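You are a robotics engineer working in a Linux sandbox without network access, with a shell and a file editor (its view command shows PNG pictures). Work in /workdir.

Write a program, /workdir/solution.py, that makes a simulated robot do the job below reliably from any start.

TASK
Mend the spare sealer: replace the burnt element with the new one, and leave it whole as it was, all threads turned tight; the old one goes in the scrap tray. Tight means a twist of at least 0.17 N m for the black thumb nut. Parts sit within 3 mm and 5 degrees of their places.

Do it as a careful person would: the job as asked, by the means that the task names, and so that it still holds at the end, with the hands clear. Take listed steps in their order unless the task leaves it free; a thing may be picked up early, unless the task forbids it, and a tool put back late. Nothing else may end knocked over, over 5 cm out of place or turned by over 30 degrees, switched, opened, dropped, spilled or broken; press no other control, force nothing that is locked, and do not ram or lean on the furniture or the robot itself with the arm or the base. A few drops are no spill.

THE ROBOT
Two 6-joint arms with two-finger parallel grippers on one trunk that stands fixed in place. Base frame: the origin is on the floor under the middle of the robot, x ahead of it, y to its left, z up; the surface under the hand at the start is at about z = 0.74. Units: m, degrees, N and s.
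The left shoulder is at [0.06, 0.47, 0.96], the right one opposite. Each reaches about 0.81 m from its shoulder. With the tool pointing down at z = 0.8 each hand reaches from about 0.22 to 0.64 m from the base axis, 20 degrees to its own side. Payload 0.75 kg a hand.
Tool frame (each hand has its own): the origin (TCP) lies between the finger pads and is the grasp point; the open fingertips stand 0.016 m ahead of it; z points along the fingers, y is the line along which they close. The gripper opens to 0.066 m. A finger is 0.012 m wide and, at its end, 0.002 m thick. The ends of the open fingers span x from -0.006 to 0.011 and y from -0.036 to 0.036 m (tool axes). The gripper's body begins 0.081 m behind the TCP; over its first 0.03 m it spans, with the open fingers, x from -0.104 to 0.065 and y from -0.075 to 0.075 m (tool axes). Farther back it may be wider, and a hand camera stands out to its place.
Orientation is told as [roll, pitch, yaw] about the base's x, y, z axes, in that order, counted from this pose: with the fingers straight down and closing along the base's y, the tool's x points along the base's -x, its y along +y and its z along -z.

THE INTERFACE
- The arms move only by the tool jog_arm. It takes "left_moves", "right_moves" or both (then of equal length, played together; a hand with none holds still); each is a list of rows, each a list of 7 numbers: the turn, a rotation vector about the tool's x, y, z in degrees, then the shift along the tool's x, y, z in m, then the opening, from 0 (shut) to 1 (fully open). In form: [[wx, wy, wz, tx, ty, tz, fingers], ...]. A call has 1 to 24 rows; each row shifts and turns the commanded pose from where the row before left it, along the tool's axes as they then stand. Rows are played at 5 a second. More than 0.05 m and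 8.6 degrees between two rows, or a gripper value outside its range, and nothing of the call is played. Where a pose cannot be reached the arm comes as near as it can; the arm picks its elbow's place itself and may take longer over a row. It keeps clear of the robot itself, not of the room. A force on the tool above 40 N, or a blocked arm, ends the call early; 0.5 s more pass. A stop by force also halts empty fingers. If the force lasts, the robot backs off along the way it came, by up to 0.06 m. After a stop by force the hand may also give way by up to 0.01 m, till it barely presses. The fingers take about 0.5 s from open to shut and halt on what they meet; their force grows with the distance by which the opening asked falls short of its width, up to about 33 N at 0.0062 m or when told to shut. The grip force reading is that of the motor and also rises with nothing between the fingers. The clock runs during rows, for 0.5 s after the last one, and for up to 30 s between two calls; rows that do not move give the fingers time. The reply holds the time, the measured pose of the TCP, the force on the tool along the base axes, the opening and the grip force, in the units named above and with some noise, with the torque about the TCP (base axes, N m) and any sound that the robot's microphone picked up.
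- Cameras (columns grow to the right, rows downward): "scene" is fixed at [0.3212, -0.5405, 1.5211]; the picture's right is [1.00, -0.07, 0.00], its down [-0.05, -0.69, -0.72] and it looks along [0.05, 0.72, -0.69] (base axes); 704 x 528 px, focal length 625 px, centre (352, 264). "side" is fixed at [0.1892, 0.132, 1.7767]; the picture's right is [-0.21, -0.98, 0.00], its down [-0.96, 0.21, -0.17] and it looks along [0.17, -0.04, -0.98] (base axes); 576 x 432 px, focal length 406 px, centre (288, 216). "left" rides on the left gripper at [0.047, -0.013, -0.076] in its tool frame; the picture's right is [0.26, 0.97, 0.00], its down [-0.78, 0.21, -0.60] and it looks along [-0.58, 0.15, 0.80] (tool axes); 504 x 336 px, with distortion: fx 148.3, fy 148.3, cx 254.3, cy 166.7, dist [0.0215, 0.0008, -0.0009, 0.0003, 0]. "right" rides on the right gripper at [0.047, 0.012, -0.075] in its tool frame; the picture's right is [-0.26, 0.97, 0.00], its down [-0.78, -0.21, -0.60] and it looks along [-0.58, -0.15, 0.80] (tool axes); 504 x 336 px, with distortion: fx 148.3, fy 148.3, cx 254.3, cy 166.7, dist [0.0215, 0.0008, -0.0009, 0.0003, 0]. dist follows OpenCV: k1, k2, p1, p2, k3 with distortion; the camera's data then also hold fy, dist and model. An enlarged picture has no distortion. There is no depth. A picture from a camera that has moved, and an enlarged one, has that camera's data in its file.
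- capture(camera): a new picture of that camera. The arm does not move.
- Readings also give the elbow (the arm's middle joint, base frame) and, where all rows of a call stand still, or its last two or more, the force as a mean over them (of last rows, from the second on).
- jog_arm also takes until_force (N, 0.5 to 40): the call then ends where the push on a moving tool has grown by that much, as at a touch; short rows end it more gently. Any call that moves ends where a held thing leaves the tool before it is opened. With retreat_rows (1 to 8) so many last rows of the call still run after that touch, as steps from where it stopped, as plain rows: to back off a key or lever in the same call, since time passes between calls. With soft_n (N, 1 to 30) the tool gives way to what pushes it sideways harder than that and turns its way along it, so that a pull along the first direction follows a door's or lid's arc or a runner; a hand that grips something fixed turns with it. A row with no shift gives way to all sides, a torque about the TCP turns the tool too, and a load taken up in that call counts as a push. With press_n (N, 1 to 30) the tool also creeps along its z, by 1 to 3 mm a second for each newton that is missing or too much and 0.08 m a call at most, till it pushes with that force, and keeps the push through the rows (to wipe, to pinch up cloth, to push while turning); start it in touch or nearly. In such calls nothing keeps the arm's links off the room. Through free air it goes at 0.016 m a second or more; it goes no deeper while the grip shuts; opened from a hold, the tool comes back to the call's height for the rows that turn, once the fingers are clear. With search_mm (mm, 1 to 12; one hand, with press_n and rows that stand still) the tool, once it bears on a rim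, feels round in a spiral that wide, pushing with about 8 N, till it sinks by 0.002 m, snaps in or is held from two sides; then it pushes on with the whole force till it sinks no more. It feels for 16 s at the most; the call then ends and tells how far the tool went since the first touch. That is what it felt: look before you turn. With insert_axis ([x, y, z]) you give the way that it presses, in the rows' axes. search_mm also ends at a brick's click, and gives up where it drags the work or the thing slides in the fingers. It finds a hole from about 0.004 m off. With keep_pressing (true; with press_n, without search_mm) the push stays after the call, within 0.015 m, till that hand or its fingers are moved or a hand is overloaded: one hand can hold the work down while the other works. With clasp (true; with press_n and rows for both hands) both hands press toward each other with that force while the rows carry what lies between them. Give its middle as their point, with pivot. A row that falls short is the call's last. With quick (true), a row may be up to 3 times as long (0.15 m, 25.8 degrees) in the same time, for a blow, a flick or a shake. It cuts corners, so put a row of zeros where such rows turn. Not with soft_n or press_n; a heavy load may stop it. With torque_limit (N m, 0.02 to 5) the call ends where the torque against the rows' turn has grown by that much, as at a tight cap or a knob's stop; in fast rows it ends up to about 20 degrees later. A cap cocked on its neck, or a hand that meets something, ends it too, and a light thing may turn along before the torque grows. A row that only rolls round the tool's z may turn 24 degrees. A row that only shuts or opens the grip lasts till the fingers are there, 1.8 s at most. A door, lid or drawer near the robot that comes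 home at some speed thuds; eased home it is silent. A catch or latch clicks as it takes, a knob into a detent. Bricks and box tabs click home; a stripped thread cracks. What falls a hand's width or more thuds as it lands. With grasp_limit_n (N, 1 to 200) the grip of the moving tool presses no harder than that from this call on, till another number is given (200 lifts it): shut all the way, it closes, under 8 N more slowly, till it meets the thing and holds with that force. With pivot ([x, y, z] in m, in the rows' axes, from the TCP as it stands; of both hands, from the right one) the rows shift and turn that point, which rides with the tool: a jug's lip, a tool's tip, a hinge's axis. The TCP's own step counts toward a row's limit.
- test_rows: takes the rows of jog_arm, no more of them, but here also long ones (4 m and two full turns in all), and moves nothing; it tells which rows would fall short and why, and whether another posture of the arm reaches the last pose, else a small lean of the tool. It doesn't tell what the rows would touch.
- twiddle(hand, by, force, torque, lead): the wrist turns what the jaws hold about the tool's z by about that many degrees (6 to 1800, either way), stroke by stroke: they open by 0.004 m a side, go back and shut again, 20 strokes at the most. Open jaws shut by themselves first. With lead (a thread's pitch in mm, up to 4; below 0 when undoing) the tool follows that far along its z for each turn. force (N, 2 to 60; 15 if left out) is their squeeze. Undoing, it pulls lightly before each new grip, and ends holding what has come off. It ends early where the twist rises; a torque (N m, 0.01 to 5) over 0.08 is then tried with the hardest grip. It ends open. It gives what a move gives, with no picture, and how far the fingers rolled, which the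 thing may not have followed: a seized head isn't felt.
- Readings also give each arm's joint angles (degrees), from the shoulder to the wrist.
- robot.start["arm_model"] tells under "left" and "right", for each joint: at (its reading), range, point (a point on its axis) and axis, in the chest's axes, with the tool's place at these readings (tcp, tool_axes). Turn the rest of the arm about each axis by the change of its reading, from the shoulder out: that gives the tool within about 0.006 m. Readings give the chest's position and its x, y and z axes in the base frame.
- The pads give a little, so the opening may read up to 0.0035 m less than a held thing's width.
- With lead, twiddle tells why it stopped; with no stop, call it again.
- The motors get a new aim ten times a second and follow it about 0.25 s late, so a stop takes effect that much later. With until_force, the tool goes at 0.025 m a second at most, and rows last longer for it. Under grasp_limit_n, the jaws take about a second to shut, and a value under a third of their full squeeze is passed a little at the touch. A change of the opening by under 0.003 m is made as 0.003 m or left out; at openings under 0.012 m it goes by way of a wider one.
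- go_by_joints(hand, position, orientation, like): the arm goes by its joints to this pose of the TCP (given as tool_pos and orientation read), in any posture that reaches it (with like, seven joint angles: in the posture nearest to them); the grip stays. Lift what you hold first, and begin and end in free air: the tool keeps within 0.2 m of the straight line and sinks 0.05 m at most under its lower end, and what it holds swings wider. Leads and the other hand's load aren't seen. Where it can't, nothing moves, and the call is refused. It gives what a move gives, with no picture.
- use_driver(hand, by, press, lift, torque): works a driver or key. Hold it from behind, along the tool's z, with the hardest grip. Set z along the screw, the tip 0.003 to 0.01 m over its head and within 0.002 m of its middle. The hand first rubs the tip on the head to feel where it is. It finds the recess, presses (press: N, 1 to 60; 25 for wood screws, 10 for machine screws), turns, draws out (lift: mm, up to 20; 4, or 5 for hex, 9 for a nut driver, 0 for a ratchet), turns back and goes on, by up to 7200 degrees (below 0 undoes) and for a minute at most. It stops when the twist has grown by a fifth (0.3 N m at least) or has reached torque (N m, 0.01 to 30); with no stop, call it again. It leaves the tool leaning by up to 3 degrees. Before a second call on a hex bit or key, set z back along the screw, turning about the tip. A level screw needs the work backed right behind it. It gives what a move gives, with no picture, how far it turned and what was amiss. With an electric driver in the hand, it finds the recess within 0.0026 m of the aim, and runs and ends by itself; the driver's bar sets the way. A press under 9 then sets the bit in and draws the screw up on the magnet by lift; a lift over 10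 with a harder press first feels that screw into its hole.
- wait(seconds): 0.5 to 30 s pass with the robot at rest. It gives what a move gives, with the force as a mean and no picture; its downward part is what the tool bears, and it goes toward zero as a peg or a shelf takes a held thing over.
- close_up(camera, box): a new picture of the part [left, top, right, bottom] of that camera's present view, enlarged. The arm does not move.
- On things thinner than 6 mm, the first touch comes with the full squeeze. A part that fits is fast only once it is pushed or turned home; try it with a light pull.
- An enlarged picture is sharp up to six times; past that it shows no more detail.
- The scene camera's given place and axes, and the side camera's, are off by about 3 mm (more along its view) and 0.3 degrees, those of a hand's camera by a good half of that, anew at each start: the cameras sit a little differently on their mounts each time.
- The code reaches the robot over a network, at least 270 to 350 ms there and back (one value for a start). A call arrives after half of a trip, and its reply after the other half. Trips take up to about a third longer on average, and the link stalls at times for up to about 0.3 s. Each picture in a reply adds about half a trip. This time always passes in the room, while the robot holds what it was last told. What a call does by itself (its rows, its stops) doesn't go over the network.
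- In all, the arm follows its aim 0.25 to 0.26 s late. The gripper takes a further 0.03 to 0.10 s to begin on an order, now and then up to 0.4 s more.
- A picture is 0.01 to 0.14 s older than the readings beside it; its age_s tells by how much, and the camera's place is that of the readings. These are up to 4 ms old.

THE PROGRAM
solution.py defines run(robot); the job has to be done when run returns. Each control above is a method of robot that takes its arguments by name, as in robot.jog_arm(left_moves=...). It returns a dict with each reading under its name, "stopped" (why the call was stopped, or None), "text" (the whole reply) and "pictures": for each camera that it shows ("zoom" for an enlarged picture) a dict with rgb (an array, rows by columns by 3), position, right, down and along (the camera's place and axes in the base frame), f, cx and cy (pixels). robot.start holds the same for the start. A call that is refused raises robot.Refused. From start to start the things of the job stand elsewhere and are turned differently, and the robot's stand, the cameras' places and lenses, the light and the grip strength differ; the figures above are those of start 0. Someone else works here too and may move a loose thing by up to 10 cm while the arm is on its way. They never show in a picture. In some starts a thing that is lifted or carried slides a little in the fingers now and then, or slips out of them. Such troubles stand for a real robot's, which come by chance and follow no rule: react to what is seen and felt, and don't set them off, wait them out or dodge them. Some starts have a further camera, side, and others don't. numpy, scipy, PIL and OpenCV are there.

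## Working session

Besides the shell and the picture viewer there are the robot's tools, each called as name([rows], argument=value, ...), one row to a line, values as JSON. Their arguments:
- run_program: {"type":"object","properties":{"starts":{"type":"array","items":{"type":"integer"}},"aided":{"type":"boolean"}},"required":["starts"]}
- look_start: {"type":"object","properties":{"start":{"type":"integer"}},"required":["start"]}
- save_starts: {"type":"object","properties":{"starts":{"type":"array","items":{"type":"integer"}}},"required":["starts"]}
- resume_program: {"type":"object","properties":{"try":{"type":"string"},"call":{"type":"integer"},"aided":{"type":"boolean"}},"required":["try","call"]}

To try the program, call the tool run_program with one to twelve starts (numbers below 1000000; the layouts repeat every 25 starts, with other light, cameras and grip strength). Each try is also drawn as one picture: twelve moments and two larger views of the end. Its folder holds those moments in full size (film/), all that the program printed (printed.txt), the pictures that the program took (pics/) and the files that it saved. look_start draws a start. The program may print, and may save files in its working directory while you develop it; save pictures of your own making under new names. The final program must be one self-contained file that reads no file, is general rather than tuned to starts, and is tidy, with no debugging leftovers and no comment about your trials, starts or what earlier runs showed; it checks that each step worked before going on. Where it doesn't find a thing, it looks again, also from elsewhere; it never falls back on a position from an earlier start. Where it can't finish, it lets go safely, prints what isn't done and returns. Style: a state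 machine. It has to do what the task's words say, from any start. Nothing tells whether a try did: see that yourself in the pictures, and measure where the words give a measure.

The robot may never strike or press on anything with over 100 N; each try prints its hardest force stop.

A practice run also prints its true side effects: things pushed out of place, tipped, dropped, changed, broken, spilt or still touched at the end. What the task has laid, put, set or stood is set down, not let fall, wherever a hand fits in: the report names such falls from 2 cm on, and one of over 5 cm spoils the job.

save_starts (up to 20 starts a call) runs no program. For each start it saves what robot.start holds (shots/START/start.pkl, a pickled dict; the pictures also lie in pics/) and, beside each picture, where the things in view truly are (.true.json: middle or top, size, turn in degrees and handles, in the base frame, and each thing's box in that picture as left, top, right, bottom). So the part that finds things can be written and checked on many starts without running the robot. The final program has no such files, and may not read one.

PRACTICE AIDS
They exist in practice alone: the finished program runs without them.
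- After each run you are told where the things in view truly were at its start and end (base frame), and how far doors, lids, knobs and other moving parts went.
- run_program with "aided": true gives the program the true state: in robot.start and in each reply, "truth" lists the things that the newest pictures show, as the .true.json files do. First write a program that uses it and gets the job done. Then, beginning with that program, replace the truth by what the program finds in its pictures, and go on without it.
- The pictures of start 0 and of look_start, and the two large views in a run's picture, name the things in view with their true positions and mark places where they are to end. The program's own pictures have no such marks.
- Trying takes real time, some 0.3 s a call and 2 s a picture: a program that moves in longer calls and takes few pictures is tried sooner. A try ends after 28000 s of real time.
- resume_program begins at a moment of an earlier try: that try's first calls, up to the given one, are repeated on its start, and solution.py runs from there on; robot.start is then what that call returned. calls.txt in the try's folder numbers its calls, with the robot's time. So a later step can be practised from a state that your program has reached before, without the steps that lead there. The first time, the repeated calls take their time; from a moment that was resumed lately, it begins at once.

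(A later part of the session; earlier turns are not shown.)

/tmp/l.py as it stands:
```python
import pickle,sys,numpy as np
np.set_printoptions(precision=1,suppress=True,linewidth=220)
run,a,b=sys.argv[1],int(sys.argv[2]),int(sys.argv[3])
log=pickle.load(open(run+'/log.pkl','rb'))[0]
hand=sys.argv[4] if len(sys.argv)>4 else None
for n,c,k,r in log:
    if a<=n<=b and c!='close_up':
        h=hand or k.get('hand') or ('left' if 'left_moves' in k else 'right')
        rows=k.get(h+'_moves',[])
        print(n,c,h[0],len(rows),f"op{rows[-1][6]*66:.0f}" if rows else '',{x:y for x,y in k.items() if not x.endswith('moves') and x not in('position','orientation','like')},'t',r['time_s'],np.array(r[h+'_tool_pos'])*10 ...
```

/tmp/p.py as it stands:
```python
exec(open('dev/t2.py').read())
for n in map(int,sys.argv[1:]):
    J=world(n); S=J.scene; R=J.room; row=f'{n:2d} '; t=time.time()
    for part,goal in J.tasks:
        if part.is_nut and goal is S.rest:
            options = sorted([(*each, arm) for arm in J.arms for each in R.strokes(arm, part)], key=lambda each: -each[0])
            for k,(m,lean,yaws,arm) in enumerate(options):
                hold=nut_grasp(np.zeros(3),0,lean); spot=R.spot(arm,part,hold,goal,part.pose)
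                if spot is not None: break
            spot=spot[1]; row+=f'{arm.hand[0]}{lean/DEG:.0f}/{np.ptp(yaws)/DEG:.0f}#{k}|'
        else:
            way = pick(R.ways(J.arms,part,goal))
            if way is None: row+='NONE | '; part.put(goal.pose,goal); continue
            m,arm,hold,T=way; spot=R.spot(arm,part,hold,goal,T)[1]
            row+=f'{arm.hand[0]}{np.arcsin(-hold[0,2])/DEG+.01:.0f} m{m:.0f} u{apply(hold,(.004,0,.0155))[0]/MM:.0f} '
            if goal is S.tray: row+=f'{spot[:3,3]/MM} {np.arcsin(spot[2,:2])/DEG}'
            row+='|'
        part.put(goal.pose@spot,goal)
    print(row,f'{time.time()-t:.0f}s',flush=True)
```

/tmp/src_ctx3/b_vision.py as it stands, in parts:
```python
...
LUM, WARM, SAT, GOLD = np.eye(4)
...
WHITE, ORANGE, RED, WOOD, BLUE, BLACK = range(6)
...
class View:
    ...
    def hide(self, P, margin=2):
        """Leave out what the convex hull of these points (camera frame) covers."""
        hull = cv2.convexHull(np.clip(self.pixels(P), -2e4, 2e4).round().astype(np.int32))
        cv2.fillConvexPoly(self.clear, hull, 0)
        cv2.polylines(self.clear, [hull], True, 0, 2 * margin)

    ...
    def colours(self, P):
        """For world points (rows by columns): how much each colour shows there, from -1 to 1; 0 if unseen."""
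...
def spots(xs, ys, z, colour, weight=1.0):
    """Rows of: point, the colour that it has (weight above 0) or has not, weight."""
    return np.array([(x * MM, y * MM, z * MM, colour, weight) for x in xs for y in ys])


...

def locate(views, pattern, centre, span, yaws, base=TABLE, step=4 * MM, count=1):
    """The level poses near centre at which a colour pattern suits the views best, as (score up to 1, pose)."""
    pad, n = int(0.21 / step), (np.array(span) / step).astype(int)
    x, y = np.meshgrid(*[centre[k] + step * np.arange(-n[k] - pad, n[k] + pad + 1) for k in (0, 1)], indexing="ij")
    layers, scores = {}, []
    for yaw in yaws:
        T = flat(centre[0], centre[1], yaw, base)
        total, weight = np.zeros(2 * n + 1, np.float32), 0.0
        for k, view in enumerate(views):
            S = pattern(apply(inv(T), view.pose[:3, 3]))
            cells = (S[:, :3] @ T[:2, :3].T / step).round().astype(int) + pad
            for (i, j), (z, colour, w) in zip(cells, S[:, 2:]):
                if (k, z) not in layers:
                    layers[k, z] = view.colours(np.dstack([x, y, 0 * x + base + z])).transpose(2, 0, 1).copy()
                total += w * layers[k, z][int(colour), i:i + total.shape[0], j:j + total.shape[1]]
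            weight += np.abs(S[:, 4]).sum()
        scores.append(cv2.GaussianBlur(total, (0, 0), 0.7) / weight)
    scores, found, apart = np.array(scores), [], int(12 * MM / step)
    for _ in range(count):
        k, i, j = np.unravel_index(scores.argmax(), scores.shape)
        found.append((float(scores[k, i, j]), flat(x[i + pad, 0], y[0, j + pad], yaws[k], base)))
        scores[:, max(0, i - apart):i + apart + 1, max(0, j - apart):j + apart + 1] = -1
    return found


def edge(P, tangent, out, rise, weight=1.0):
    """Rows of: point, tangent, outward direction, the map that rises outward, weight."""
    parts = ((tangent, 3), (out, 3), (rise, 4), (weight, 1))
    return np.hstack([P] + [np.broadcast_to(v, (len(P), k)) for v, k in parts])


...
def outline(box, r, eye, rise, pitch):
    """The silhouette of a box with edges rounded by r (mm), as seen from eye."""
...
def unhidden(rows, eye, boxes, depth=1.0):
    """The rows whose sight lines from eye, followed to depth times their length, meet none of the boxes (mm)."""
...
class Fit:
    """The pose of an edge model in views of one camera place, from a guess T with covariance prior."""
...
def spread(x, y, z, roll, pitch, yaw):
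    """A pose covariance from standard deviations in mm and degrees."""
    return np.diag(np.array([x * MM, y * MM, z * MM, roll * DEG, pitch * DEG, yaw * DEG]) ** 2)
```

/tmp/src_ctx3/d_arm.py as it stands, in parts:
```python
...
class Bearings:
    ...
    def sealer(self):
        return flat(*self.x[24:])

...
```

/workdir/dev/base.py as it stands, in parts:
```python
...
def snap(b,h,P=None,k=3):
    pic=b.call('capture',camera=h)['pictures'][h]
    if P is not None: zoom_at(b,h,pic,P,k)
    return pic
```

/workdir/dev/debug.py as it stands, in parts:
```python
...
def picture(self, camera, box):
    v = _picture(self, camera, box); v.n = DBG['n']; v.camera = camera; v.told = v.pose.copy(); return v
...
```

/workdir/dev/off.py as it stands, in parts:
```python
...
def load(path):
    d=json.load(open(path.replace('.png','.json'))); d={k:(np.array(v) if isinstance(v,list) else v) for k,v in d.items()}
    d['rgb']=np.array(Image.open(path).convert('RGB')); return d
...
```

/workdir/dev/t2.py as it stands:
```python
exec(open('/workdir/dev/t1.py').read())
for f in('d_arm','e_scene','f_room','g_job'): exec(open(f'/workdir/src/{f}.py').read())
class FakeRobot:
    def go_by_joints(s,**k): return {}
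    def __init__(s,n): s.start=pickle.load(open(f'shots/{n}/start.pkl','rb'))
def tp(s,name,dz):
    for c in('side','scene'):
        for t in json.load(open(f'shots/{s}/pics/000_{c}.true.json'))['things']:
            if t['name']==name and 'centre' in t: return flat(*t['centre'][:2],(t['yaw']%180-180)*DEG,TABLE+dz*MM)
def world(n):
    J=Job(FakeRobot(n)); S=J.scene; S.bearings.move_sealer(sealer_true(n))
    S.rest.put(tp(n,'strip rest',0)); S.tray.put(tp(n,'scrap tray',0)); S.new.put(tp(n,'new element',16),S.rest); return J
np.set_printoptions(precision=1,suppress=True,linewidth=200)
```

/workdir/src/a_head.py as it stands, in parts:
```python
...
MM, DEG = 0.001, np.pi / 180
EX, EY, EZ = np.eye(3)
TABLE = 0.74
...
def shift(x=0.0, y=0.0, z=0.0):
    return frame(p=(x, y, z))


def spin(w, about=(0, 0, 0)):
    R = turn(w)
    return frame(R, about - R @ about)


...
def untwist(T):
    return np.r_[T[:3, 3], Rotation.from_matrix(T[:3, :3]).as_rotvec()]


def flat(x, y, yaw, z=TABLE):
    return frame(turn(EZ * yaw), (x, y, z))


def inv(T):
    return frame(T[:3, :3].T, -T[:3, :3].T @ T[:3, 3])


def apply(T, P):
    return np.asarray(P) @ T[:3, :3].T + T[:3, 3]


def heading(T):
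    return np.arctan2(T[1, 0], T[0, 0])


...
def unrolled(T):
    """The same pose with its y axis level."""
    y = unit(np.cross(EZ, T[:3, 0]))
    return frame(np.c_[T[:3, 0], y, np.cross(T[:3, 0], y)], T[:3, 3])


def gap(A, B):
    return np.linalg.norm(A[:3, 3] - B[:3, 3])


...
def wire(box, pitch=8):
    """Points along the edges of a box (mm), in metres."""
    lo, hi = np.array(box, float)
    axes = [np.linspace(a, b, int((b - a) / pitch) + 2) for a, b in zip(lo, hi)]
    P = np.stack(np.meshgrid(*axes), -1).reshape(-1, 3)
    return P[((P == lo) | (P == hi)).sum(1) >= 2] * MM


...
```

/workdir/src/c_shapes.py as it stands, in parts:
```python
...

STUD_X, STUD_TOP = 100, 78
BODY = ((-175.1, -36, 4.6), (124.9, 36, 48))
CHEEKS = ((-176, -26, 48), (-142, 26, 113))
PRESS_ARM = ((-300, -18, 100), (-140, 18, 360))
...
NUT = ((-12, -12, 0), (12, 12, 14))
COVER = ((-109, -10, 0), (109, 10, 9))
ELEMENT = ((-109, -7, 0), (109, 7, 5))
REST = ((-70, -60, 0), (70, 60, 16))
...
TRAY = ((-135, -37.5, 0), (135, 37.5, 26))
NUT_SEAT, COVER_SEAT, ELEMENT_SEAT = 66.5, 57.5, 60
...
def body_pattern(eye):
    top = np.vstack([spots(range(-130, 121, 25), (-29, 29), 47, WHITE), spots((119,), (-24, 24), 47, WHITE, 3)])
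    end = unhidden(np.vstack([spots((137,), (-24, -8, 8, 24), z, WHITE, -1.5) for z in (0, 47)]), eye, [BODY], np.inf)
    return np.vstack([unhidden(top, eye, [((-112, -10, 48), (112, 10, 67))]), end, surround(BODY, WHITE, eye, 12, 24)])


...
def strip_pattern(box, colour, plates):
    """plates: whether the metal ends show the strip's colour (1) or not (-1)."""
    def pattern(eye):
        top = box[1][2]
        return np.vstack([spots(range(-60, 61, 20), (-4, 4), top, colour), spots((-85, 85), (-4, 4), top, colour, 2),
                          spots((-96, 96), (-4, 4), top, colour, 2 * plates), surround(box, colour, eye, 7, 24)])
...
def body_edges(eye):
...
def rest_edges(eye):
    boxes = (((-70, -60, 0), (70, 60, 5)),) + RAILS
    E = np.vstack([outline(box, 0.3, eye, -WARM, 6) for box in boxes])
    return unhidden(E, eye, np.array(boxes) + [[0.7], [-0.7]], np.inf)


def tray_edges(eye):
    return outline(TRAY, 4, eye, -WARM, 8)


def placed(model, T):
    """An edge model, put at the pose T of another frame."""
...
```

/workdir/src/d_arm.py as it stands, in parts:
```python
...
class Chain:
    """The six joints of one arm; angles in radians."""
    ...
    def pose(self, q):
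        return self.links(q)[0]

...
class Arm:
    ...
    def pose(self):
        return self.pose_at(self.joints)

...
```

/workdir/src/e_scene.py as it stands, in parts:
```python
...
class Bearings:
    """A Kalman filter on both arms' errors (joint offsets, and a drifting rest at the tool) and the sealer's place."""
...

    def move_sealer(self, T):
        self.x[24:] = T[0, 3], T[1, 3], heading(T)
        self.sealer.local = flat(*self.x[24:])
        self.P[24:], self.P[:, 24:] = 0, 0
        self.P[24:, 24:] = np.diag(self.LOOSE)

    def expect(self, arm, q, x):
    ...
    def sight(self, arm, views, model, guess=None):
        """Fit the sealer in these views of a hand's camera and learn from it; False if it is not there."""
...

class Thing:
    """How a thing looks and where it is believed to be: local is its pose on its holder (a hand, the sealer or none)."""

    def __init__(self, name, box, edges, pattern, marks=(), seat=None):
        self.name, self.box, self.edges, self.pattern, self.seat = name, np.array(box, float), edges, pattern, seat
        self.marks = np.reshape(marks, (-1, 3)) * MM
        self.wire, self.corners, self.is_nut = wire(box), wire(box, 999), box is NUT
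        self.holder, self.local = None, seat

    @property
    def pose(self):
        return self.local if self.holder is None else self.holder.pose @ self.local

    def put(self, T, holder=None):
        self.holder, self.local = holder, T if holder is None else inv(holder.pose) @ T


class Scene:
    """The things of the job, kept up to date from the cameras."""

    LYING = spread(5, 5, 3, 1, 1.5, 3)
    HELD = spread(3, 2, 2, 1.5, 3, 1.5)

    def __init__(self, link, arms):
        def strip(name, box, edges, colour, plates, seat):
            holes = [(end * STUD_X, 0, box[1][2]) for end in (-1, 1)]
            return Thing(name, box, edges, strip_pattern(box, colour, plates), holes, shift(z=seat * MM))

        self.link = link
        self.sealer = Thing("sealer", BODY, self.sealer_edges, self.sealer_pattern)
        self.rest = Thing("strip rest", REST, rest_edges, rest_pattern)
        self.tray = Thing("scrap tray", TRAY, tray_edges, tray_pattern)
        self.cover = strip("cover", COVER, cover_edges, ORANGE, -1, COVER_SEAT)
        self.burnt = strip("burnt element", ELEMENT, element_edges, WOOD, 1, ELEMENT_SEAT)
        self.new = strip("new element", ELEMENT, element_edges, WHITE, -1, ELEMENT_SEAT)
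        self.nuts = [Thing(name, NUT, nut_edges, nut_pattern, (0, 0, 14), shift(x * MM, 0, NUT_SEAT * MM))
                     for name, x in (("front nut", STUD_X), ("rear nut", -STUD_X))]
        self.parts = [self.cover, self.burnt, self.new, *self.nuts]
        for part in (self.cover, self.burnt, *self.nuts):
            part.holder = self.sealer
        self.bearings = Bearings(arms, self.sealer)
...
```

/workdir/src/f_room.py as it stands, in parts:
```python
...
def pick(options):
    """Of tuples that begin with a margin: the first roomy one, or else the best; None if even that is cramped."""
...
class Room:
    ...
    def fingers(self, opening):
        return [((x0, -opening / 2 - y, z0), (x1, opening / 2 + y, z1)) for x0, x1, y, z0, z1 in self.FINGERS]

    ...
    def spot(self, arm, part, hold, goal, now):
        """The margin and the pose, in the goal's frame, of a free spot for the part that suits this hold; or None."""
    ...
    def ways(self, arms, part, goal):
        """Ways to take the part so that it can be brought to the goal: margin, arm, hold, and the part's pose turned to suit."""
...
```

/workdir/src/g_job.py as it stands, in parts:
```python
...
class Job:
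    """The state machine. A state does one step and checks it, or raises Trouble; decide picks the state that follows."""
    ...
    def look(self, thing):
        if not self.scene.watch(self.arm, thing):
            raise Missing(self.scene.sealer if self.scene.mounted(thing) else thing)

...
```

```bash
cd /workdir && grep -n "TROUBLE" -B6 -A12 runs/016_start0/dbg.txt | head -30 | cut -c1-200; echo; grep -A12 "STATE set_down" runs/016_start0/dbg.txt | grep -v sight | cut -c1-220
```

```text
13-[27] STATE search [('front nut', 'strip rest')] t=44
14-[31]   sight right True 0.75 144 corr (-0.2 0.3 -0.3) (0.0 -0.0 -0.0) S (468.2 106.1 -93.9)
15-[31]   see new element  True 0.99 309 n1 moved (-0.4 0.2 -0.1 0.9 -0.1 0.3) sd (0.2 0.1 0.3) onS (43.4 -188.3 13.2)
16-[31]   truth new (263.0 70.0 758.0) -90.0 0; cover (454.0 102.0 802.0) -93.0 0; nut (461.0 202.0 814.0) -93.0 0; nut (448.0 2.0 814.0) -93.0 0
17-[31] STATE undo [('front nut', 'strip rest')] t=44
18-[36]   sight left False 0.14 32 corr (0.0 0.0 0.0) (0.0 0.0 0.0) S (468.2 106.1 -93.9)
19:[36] TROUBLE the sealer is not where it was
20-[36]   truth new (263.0 70.0 758.0) -90.0 0; cover (454.0 102.0 802.0) -93.0 0; nut (461.0 202.0 814.0) -93.0 0; nut (448.0 2.0 814.0) -93.0 0; bur (454.0 102.0 802.0) -93.0 0
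21-[36] STATE back_off [('front nut', 'strip rest')] t=62
22-[38]   truth new (263.0 70.0 758.0) -90.0 0; cover (454.0 102.0 802.0) -93.0 0; nut (461.0 202.0 814.0) -93.0 0; nut (448.0 2.0 814.0) -93.0 0; bur (454.0 102.0 802.0) -93.0 0
23-[38] STATE search [('front nut', 'strip rest')] t=66
24-[39]   sight left True 0.88 196 corr (3.9 2.9 0.7) (-0.4 0.2 2.7) S (451.0 101.9 -93.0)
25-[39]   truth new (263.0 70.0 758.0) -90.0 0; cover (454.0 102.0 802.0) -93.0 0; nut (461.0 202.0 814.0) -93.0 0; nut (448.0 2.0 814.0) -93.0 0; bur (454.0 102.0 802.0) -93.0 0
26-[39] STATE undo [('front nut', 'strip rest')] t=66
27-[42]   sight left True 0.87 186 corr (-0.1 1.3 0.2) (-0.4 -0.2 -0.0) S (450.7 102.0 -93.1)
28-[42]   see front nut  True 0.82 40 n9 moved (0.1 0.3 -0.2 0.2 -0.1 0.0) sd (0.8 1.1 1.4) onS (100.1 0.3 66.3)
29-[45]   sight left True 0.70 152 corr (0.1 -0.4 -0.3) (-0.1 0.0 0.0) S (450.8 102.1 -93.1)
30-[45]   see front nut  True 0.85 41 n1 moved (-0.1 0.1 -0.1 0.3 0.1 -0.0) sd (0.7 0.7 0.9) onS (100.0 0.4 66.2)
31-[49]   sight left True 0.99 75 corr (0.9 -1.7 -0.3) (-0.1 -0.2 -0.0) S (451.7 102.3 -93.3)
--
130-[324] STATE take [('cover', 'strip rest')] t=655
131-[329]   sight left True 0.92 173 corr (0.6 -0.0 0.5) (0.2 -0.1 0.1) S (449.9 103.3 -93.8)
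132-[329]   see cover  True 0.95 200 n1 moved (-0.3 -0.2 0.1 -0.0 0.0 0.0) sd (0.1 0.1 0.2) onS (0.3 0.2 57.6)
133-[334]   sight left True 0.82 147 corr (0.3 -0.0 -0.2) (-0.0 -0.0 0.0) S (449.9 103.5 -93.8)
134-[334]   see cover  True 0.99 199 n1 moved (-0.2 0.1 -0.2 -0.2 0.0 -0.0) sd (0.1 0.1 0.2) onS (0.5 0.1 57.4)
135-[338]   !! stopped in row 6 (left hand): the held thing left the tool; the commanded pose is now the measured one ['stopped in row 6 (left hand): the held thing left the tool; the commanded pose i
136:[339] TROUBLE the left hand was stopped: stopped in row 6 (left hand): the held thing left the tool; the commanded pose is now the measured one
137-[339]   truth new (269.0 61.0 758.0) -90.0 0; cover (451.0 103.0 802.0) -94.0 0; nut (312.0 70.0 752.0) 99.0 0; nut (316.0 39.0 752.0) -69.0 0; bur (451.0 103.0 802.0) -94.0 0
138-[339] STATE back_off [('cover', 'strip rest')] t=676
139-[341]   truth new (269.0 61.0 758.0) -90.0 0; cover (451.0 103.0 802.0) -94.0 0; nut (312.0 70.0 752.0) 99.0 0; nut (316.0 39.0 752.0) -69.0 0; bur (451.0 103.0 802.0) -94.0 0

[173] STATE set_down [('front nut', 'strip rest')] t=344
[176]   see front nut held True 0.91 40 n1 moved (-1.2 -0.5 0.0 -0.5 0.1 -0.0) sd (1.2 0.3 0.9) onS (56.1 -127.3 136.3)
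[176]   see strip rest  True 0.72 56 n9 moved (6.9 -11.0 -7.6 -0.3 0.3 1.0) sd (0.3 0.4 0.6) onS (43.7 -135.6 -10.3)
[180]   see front nut held True 0.90 39 n1 moved (0.9 0.5 0.3 0.2 0.2 -0.0) sd (1.3 0.3 0.9) onS (64.0 -138.3 25.6)
[180]   see strip rest  True 0.66 55 n9 moved (0.2 1.2 4.1 0.2 -0.2 0.3) sd (0.2 0.4 0.1) onS (44.5 -134.8 -6.1)
[186]   see front nut  True 0.84 40 n9 moved (-0.5 0.2 0.1 0.0 -0.2 -0.0) sd (1.0 0.3 1.5) onS (68.7 -134.1 4.8)
[186]   truth new (266.0 67.0 758.0) -90.0 0; cover (452.0 102.0 802.0) -94.0 0; nut (460.0 202.0 814.0) -94.0 0; nut (313.0 45.0 752.0) -69.0 0
[186] STATE undo [('rear nut', 'strip rest')] t=362
[189]   see rear nut  True 0.77 37 n9 moved (1.4 -0.1 1.6 -0.0 -0.0 -0.0) sd (0.4 0.3 1.4) onS (-98.6 -0.1 68.1)
--
[311] STATE set_down [('rear nut', 'strip rest')] t=635
[314]   see rear nut held True 0.90 40 n1 moved (-0.1 0.1 1.4 -0.1 -0.1 -0.0) sd (0.6 0.4 0.7) onS (22.9 -141.0 135.9)
[314]   see strip rest  True 0.66 69 n9 moved (3.1 -1.7 -5.4 0.1 0.4 -0.2) sd (0.2 0.3 0.7) onS (46.2 -136.5 -11.5)
[318]   see rear nut held True 0.90 40 n1 moved (0.0 0.2 0.3 0.0 0.4 0.0) sd (0.6 0.4 0.7) onS (26.0 -141.5 24.1)
[318]   see strip rest  True 0.76 55 n9 moved (11.5 3.3 -0.2 -0.2 -0.1 -0.1) sd (0.2 0.3 0.3) onS (57.4 -132.4 -11.7)
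[324]   see rear nut  True 0.88 42 n1 moved (1.2 -2.0 1.0 -0.0 -0.0 -0.0) sd (0.4 0.3 1.4) onS (43.7 -136.3 7.4)
[324]   truth new (269.0 61.0 758.0) -90.0 0; cover (451.0 103.0 802.0) -94.0 0; nut (312.0 70.0 752.0) 99.0 0; nut (316.0 39.0 752.0) -69.0 0
[324] STATE take [('cover', 'strip rest')] t=655
[329]   see cover  True 0.95 200 n1 moved (-0.3 -0.2 0.1 -0.0 0.0 0.0) sd (0.1 0.1 0.2) onS (0.3 0.2 57.6)
```

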